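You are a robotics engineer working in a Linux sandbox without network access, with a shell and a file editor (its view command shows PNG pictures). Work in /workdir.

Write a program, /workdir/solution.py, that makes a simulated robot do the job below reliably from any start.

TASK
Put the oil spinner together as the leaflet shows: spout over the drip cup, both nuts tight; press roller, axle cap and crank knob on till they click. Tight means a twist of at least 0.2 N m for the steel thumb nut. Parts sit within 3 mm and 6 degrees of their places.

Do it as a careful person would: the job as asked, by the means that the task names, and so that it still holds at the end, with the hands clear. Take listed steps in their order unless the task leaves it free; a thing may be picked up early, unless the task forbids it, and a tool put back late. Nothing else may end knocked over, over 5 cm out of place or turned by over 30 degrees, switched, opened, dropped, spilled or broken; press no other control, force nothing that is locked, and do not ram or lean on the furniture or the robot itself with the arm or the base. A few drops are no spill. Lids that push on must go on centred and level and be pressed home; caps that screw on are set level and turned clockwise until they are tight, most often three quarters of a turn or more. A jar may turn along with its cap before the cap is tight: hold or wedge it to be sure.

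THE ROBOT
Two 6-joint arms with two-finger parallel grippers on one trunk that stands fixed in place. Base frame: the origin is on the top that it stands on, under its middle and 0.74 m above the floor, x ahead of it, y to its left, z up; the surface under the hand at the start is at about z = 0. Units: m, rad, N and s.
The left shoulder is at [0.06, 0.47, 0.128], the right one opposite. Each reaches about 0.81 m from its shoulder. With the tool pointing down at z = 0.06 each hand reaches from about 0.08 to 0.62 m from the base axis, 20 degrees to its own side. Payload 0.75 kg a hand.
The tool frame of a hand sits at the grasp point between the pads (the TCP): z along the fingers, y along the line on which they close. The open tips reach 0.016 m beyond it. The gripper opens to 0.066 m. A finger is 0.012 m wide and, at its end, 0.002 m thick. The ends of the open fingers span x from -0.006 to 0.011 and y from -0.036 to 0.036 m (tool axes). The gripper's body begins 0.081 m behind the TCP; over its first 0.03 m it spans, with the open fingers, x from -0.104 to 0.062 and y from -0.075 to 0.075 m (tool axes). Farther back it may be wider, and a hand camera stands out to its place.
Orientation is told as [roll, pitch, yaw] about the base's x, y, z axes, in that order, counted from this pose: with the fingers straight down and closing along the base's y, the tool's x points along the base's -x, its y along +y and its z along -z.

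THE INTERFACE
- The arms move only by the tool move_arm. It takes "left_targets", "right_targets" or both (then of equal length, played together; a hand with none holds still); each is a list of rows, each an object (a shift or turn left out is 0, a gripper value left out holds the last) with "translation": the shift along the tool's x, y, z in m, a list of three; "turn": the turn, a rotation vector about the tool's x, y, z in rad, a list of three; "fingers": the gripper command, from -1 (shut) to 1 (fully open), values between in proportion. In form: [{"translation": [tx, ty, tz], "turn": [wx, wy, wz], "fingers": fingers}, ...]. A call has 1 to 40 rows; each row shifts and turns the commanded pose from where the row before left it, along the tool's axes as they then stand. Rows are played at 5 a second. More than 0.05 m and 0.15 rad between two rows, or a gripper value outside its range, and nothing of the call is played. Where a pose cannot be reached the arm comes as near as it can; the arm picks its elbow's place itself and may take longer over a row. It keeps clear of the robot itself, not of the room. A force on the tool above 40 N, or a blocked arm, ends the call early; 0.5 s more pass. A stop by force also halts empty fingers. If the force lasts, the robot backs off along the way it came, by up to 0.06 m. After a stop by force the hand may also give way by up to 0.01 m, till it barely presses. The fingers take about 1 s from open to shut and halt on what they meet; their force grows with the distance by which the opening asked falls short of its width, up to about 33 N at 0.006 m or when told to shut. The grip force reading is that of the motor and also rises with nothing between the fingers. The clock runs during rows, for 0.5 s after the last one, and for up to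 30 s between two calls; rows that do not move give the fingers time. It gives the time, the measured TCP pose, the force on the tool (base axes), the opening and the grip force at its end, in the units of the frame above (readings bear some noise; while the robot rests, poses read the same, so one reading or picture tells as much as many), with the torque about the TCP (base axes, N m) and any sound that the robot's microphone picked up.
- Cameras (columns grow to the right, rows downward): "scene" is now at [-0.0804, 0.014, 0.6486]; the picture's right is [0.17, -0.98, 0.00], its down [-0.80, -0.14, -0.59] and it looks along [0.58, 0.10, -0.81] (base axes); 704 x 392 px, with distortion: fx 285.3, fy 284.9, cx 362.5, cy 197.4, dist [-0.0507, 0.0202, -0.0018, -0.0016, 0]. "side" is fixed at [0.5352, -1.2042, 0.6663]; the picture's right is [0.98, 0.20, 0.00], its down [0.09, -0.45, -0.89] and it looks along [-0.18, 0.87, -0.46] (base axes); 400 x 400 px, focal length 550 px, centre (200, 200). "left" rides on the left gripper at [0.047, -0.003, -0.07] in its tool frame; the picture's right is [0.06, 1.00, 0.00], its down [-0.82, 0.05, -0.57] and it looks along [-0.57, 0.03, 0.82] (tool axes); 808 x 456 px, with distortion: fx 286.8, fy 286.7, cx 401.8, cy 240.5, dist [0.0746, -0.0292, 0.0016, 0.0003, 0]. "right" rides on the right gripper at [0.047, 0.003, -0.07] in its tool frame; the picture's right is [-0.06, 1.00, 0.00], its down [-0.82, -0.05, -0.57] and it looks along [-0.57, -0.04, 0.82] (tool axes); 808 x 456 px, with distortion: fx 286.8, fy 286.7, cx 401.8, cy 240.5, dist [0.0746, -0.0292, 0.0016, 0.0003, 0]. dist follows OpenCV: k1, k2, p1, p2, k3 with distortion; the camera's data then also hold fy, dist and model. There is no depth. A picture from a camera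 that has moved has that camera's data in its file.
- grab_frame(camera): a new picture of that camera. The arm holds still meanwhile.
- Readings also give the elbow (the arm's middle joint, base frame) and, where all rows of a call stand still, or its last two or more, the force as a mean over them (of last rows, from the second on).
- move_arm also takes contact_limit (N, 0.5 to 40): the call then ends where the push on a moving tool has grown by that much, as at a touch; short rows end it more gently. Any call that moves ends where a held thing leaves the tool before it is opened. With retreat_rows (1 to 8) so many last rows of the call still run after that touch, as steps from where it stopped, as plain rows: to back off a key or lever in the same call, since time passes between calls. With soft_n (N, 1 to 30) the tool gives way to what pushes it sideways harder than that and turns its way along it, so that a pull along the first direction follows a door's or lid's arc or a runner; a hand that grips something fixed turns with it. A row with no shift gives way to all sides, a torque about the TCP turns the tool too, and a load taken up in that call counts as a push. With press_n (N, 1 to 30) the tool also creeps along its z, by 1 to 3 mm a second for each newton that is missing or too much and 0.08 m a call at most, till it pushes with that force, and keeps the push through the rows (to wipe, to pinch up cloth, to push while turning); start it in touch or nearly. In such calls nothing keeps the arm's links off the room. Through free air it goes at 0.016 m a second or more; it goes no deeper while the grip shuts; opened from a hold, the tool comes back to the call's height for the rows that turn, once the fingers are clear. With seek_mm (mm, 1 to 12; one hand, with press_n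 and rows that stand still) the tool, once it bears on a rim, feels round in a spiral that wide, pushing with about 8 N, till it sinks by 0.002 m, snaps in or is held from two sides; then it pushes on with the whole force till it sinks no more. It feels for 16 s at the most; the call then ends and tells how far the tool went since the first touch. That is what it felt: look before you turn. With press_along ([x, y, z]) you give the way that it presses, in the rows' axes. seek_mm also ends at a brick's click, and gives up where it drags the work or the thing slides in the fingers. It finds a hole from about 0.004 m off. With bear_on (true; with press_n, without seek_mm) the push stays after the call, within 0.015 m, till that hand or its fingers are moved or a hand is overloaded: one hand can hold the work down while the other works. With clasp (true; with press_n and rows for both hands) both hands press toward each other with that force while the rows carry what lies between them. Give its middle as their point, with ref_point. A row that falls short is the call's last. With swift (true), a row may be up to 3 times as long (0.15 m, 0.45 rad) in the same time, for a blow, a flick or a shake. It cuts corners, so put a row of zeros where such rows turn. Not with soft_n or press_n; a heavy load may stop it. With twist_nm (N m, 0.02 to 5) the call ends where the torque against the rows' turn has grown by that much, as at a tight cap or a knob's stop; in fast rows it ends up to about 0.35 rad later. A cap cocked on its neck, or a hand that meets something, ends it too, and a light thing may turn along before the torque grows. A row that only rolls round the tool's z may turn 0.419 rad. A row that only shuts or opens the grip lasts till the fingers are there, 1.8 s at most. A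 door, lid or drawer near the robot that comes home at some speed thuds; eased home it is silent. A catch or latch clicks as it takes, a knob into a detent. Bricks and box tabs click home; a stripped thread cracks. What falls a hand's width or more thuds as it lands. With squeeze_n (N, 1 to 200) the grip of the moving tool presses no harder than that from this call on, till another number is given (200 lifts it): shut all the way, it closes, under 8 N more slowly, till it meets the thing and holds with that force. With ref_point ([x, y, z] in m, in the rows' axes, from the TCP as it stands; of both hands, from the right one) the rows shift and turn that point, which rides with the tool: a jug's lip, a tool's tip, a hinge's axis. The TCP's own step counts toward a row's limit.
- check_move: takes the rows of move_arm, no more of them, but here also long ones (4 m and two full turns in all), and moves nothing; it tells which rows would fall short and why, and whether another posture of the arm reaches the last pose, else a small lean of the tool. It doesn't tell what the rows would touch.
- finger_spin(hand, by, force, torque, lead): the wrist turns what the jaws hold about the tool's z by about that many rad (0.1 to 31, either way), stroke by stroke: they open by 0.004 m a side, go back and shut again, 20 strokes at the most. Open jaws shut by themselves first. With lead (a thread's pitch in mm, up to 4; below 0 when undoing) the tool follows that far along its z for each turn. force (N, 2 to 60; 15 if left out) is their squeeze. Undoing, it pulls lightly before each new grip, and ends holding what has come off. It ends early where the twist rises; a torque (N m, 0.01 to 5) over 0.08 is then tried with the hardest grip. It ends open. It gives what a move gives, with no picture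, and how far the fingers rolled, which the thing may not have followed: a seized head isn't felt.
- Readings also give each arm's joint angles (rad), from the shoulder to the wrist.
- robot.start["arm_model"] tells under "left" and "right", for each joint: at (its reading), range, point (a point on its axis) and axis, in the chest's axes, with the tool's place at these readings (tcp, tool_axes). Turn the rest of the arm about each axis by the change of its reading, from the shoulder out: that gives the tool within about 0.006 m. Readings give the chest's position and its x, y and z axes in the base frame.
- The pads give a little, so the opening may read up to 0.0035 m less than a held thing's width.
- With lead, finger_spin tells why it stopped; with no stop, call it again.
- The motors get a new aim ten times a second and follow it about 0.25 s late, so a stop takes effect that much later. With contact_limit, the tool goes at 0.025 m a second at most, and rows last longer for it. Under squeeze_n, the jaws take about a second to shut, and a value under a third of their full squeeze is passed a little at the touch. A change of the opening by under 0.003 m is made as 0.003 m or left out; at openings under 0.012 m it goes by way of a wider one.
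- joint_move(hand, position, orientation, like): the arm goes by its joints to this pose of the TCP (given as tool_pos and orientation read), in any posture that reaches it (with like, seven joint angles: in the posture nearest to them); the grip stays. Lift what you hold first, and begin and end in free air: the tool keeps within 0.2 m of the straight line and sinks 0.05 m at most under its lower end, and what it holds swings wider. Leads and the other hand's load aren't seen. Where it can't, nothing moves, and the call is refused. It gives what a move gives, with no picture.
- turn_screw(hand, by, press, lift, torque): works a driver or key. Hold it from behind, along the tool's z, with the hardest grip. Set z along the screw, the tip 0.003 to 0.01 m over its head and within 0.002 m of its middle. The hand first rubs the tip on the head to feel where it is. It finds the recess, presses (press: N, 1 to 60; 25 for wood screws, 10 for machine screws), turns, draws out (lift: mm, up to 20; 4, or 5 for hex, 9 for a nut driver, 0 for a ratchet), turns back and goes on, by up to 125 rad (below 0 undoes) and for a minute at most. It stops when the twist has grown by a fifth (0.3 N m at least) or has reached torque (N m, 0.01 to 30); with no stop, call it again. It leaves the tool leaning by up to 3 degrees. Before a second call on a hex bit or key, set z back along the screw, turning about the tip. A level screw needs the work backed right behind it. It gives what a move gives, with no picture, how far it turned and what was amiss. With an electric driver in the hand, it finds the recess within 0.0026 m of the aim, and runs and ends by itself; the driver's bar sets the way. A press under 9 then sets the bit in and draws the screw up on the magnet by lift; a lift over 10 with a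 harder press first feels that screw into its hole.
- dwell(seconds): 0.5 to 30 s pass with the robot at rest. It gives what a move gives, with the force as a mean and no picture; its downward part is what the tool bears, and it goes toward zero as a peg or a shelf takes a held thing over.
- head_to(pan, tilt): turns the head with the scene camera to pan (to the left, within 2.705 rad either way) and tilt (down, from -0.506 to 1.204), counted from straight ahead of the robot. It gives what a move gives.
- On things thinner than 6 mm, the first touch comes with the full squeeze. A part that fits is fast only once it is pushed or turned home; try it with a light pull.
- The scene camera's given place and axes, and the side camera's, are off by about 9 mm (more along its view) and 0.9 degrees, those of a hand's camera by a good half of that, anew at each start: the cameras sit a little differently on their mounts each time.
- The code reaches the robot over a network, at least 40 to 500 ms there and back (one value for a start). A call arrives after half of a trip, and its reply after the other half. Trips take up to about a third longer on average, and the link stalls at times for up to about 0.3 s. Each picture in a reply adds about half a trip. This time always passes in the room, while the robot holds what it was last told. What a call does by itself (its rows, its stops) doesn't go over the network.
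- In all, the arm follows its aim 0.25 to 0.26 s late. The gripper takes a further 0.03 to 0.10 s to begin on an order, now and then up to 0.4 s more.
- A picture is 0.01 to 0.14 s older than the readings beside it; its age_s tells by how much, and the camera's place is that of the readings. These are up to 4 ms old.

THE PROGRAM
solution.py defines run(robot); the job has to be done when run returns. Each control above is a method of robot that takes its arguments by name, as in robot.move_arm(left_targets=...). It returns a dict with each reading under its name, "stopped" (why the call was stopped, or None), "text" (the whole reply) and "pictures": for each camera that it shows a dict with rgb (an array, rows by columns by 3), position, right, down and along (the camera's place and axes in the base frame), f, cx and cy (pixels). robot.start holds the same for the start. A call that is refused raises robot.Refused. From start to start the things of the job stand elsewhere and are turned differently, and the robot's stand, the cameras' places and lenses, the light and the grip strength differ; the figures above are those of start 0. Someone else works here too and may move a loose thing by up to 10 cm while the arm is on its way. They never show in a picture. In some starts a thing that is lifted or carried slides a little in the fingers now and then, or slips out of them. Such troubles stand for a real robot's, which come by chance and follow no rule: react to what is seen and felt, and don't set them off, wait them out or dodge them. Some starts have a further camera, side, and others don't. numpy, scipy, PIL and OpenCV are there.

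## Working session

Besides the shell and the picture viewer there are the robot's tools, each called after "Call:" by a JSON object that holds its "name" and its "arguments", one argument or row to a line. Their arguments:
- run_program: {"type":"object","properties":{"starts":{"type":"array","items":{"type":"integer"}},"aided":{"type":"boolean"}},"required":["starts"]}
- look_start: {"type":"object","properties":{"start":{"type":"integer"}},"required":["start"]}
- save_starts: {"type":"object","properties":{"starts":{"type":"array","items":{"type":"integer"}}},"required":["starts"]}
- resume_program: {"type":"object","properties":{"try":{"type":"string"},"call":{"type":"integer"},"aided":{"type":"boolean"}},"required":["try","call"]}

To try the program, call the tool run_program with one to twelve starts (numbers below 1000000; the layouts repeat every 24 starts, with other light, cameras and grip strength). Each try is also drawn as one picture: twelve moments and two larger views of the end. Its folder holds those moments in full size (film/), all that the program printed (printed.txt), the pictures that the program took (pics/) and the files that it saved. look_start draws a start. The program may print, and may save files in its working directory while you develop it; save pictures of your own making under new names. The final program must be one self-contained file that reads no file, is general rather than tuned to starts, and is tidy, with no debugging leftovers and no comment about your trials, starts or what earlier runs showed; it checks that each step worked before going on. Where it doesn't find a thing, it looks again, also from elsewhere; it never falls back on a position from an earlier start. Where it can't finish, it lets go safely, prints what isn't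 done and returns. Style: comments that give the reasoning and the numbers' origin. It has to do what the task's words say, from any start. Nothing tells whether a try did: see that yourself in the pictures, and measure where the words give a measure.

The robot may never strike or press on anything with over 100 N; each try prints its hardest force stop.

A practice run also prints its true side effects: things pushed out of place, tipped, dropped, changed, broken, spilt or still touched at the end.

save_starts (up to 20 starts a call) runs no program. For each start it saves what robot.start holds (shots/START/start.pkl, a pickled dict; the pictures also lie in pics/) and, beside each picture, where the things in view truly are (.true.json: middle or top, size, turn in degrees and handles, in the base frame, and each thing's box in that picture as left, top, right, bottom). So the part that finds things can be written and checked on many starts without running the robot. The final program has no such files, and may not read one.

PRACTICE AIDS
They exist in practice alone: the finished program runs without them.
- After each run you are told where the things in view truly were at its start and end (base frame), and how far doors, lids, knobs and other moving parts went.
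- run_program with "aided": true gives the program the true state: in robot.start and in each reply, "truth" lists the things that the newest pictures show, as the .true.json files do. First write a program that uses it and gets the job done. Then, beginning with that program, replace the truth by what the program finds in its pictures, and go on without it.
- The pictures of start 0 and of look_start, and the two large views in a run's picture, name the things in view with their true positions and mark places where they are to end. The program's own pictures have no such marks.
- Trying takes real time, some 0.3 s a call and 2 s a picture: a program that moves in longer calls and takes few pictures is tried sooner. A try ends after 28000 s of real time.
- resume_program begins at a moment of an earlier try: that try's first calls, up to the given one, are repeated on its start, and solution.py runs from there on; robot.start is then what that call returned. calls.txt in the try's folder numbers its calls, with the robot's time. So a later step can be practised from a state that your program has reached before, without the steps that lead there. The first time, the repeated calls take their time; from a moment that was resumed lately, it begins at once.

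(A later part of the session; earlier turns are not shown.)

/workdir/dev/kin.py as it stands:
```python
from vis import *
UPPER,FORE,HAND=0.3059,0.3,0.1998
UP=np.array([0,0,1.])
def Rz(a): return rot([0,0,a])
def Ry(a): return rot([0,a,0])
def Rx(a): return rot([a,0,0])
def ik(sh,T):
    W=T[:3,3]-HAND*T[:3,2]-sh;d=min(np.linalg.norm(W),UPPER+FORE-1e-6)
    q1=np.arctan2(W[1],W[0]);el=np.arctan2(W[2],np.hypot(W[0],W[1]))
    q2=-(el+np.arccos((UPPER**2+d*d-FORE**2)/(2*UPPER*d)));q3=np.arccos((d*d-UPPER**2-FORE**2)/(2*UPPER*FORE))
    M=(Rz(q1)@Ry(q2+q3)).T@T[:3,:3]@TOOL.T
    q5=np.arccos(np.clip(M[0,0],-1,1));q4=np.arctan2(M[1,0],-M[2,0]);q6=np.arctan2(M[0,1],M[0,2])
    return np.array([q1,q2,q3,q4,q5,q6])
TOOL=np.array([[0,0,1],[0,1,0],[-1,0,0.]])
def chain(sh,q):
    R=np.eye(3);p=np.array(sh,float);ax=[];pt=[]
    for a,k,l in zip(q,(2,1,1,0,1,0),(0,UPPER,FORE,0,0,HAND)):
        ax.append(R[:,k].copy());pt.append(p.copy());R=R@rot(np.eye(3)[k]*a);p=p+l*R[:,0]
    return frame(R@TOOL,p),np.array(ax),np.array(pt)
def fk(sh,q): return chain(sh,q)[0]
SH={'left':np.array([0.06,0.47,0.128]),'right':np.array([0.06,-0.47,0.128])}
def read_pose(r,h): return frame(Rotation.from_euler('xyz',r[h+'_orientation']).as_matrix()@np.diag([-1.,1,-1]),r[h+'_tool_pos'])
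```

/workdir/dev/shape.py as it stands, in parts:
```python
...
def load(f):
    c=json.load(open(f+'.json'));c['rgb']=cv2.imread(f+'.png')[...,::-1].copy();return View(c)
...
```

View /tmp/a.png

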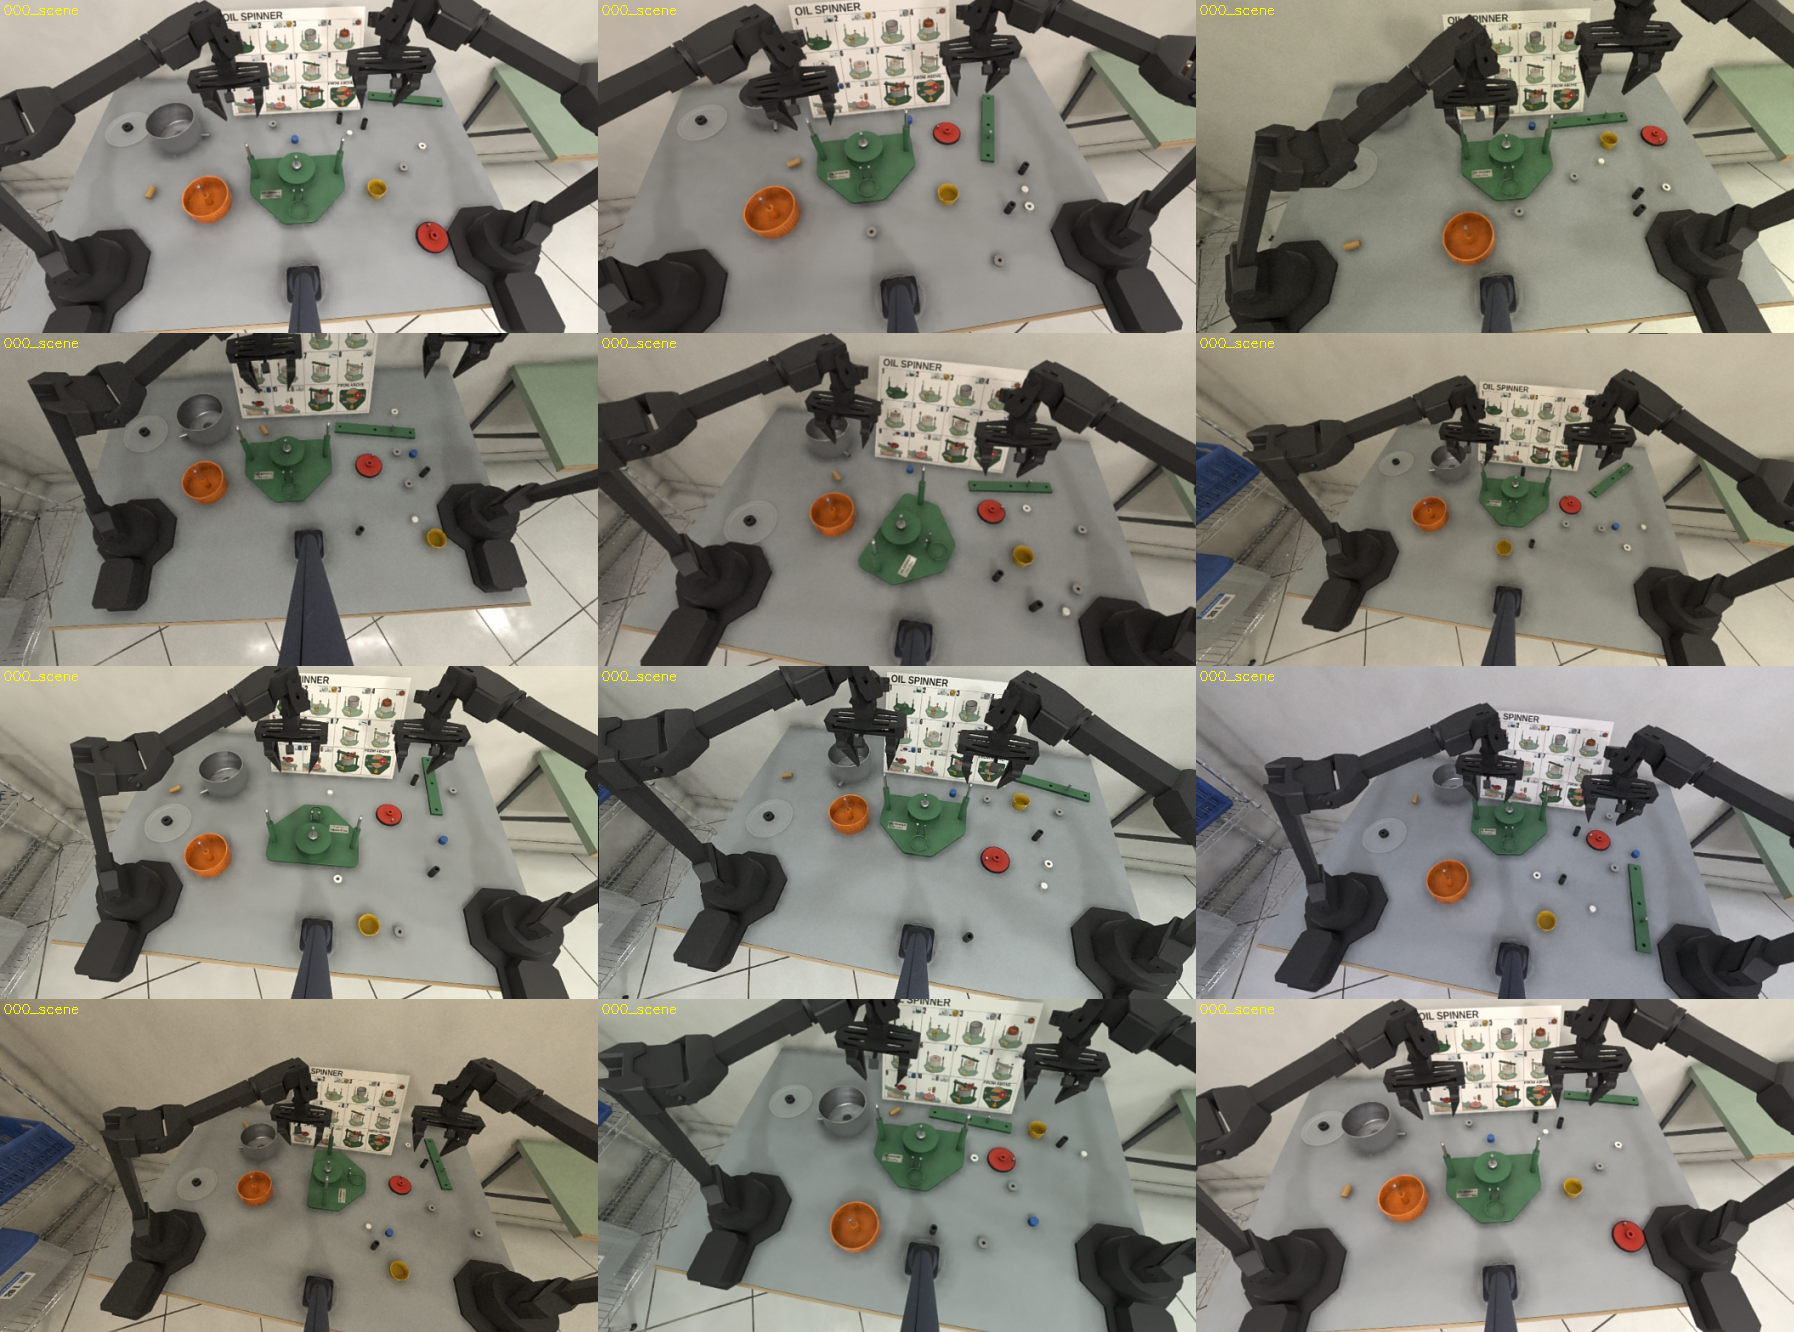

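```bash
cd /workdir; ls /tmp/*.pkl; python - <<'E'
import pickle,numpy as np,sys
sys.path.insert(0,'dev')
for s in (0,3,7,10):
    st=pickle.load(open(f'shots/{s}/start.pkl','rb'))
    m=st['arm_model']
    if s==0: print([k for k in st]); print(m['left']); print({k:v for k,v in st['pictures']['left'].items() if k!='rgb'})
    print(s,st['chest position'],[ (h,[j['point'] for j in m[h]['joints']][:2]) if 'joints' in m[h] else list(m[h]) for h in ('left','right')])
from track import *
H=pickle.load(open('/tmp/H.pkl','rb'))
ims=[]
for v,w in H[1]['pics']:
    print(w); ims.append(np.clip(v.raw[::-1,::-1,::-1]*1.6,0,255).astype(np.uint8))
while len(ims)%2: ims.append(ims[0]*0)
cv2.imwrite('/tmp/a.png',np.vstack([np.hstack(ims[i:i+2]) for i in range(0,len(ims),2)]))
E
grep -h -i "joint_move" runs/00[678]*/calls.txt | head -3; grep -n "joint_move" runs/00[678]*/solution.py | head
```

```text
/tmp/H.pkl
/tmp/T0.pkl
/tmp/T1.pkl
['stopped', 'text', 'time_s', 'left_tool_pos', 'left_orientation', 'left_contact_force', 'left_wrist_torque', 'left_grip_width', 'left_finger_force', 'left_joint angles', 'left_elbow', 'right_tool_pos', 'right_orientation', 'right_contact_force', 'right_wrist_torque', 'right_grip_width', 'right_finger_force', 'right_joint angles', 'right_elbow', 'chest position', 'chest axes', 'head pan, tilt', 'pictures', 'arm_model']
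{'at': [1.06622, 0.41364, 0.0, 0.86202, 0.00105, 1.88059, 1.06587], 'range': [[-3.05433, 3.05433], [-1.81514, 1.22173], [0.0, 0.0], [0.03491, 3.10669], [-3.05433, 3.05433], [-1.8326, 2.19911], [-3.05433, 3.05433]], 'point': [[0.06, 0.47, -0.048], [0.06, 0.47, 0.0], [0.06, 0.47, 0.0], [0.1447, 0.3167, 0.2508], [0.2372, 0.1492, 0.309], [0.2834, 0.0655, 0.3381], [0.2826, 0.0667, 0.2333]], 'axis': [[0.0, 0.0, -1.0], [0.8754, 0.4834, 0.0], [0.0, 0.0, 0.0], [0.8754, 0.4834, 0.0], [-0.4625, 0.8375, -0.2909], [0.8755, 0.4832, -0.001], [0.0079, -0.0123, 0.9999]], 'slides': [False, False, False, False, False, False, False], 'tcp': [0.2819, 0.0679, 0.1383], 'tool_axes': [[-1.0, -0.0002, 0.0071], [-0.0001, 0.9999, 0.0123], [-0.0071, 0.0123, -0.9999]]}
{'position': array([0.2343, 0.0644, 0.337 ]), 'right': array([-0.0601,  0.9981,  0.0141]), 'down': array([0.8207, 0.0413, 0.5699]), 'along': array([ 0.5683,  0.0458, -0.8216]), 'f': 286.8, 'cx': 401.8, 'cy': 240.5, 'fy': 286.7, 'dist': array([ 0.0746, -0.0292,  0.0016,  0.0003,  0.    ]), 'model': 'radial', 'age_s': 0.075}
0 [0.0001, -0.0, 0.128] [['at', 'range', 'point', 'axis', 'slides', 'tcp', 'tool_axes'], ['at', 'range', 'point', 'axis', 'slides', 'tcp', 'tool_axes']]
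3 [-0.0001, -0.0001, 0.1279] [['at', 'range', 'point', 'axis', 'slides', 'tcp', 'tool_axes'], ['at', 'range', 'point', 'axis', 'slides', 'tcp', 'tool_axes']]
7 [-0.0, -0.0002, 0.128] [['at', 'range', 'point', 'axis', 'slides', 'tcp', 'tool_axes'], ['at', 'range', 'point', 'axis', 'slides', 'tcp', 'tool_axes']]
10 [-0.0001, -0.0001, 0.1282] [['at', 'range', 'point', 'axis', 'slides', 'tcp', 'tool_axes'], ['at', 'range', 'point', 'axis', 'slides', 'tcp', 'tool_axes']]
0.0104
0.0333
0.0659
0.0659
0.0659
0.0659
2 5.0 s joint_move
64 89.2 s joint_move
126 173.6 s joint_move
runs/007_start4/solution.py:157:        A.last=robot.joint_move(hand='right',position=[p[0],p[1],0.26 if tilt==0 else 0.22],orientation=list(R2rpy(R)));A.p=np.array([p[0],p[1],0.26 if tilt==0 else 0.22]);A.R=R
runs/008_start4/solution.py:158:        A.last=robot.joint_move(hand='right',position=p,orientation=list(R2rpy(R)))
```

View /tmp/a.png

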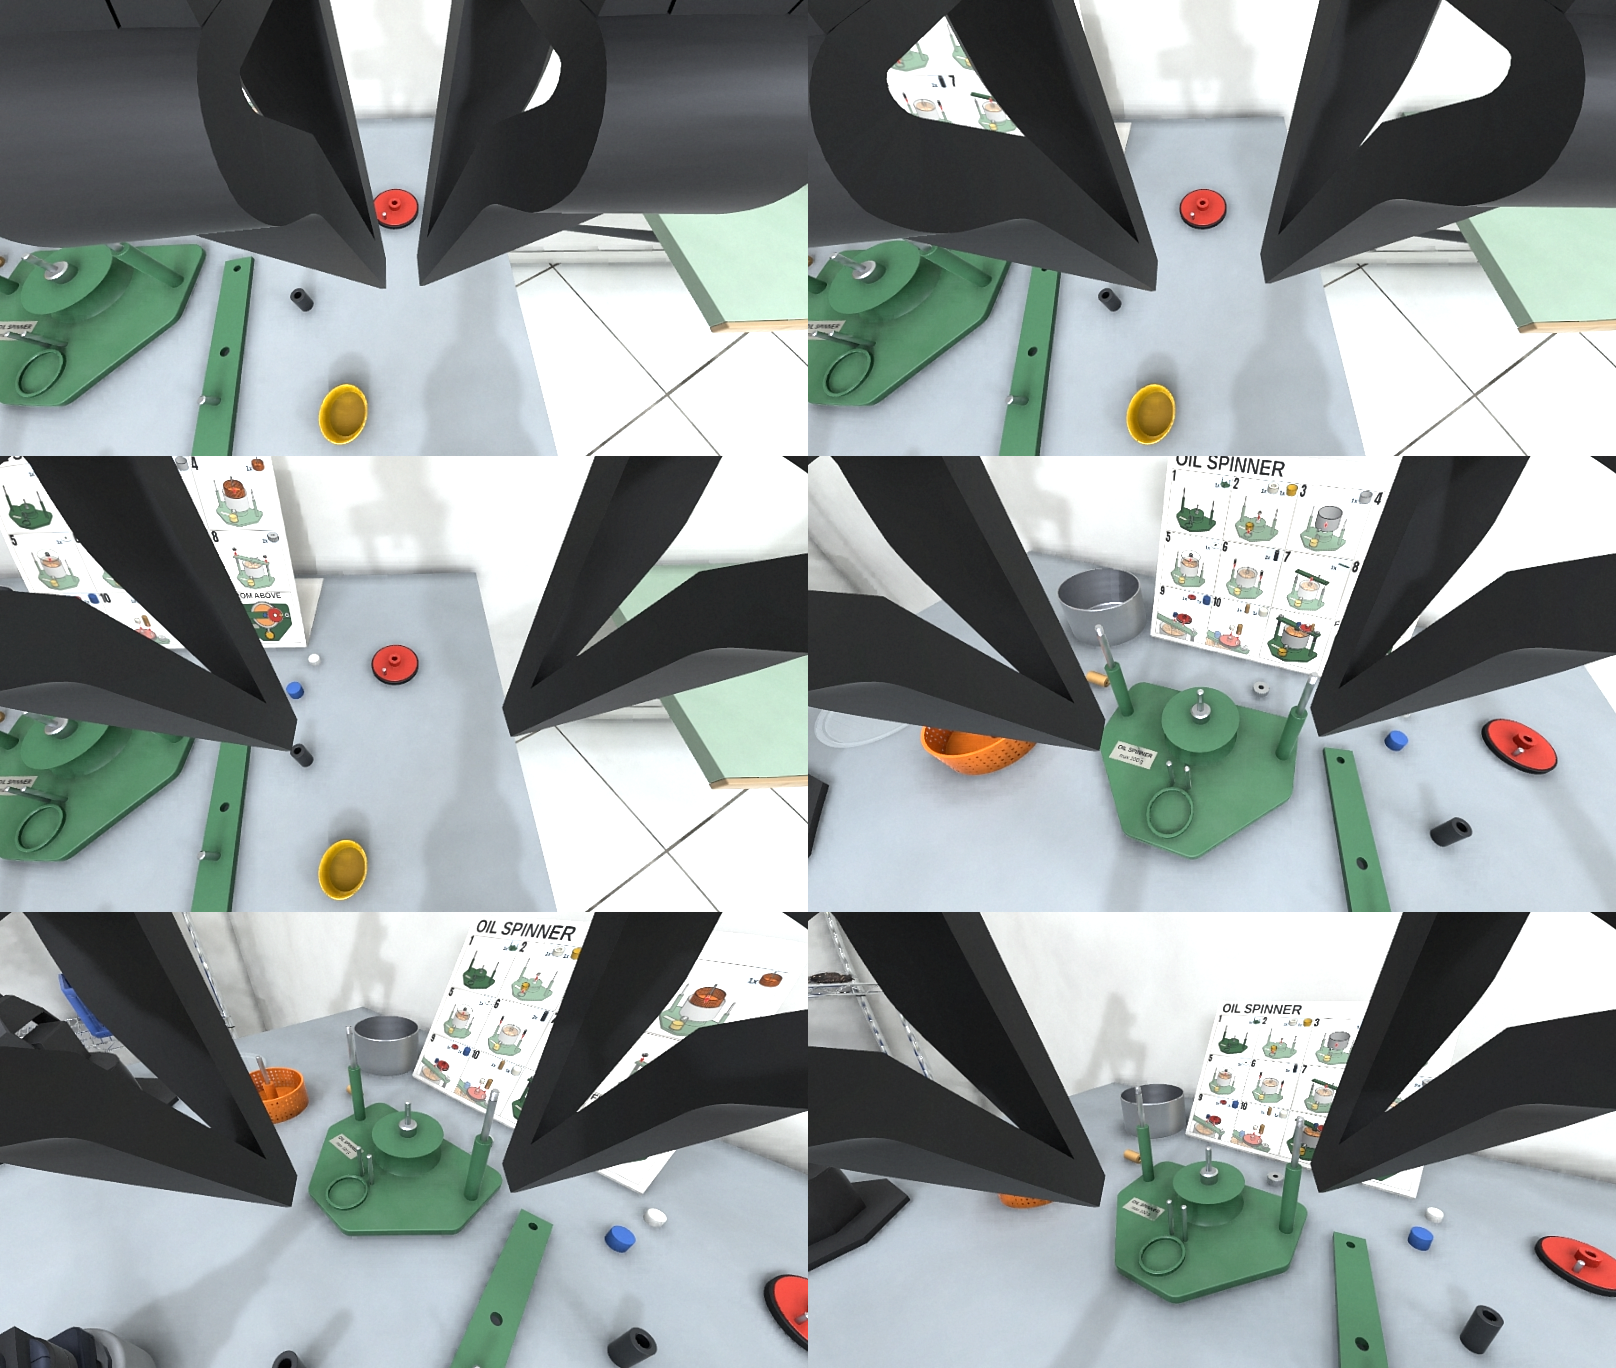

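```bash
cd /workdir; python - <<'E'
import cv2,numpy as np
ims=[]
for f,b,s in (('shots/2/pics/000_scene.png',(150,20,330,170),4),('shots/0/pics/000_side.png',None,1.5),('shots/8/pics/000_scene.png',(230,0,410,150),4)):
    im=cv2.imread(f)
    if b: im=im[b[1]:b[3],b[0]:b[2]]
    im=cv2.resize(np.clip(im*1.7,0,255).astype(np.uint8),None,fx=s,fy=s,interpolation=cv2.INTER_CUBIC);ims.append(im[:600])
cv2.imwrite('/tmp/b.png',np.hstack(ims))
E
```

```text
(no output)
```

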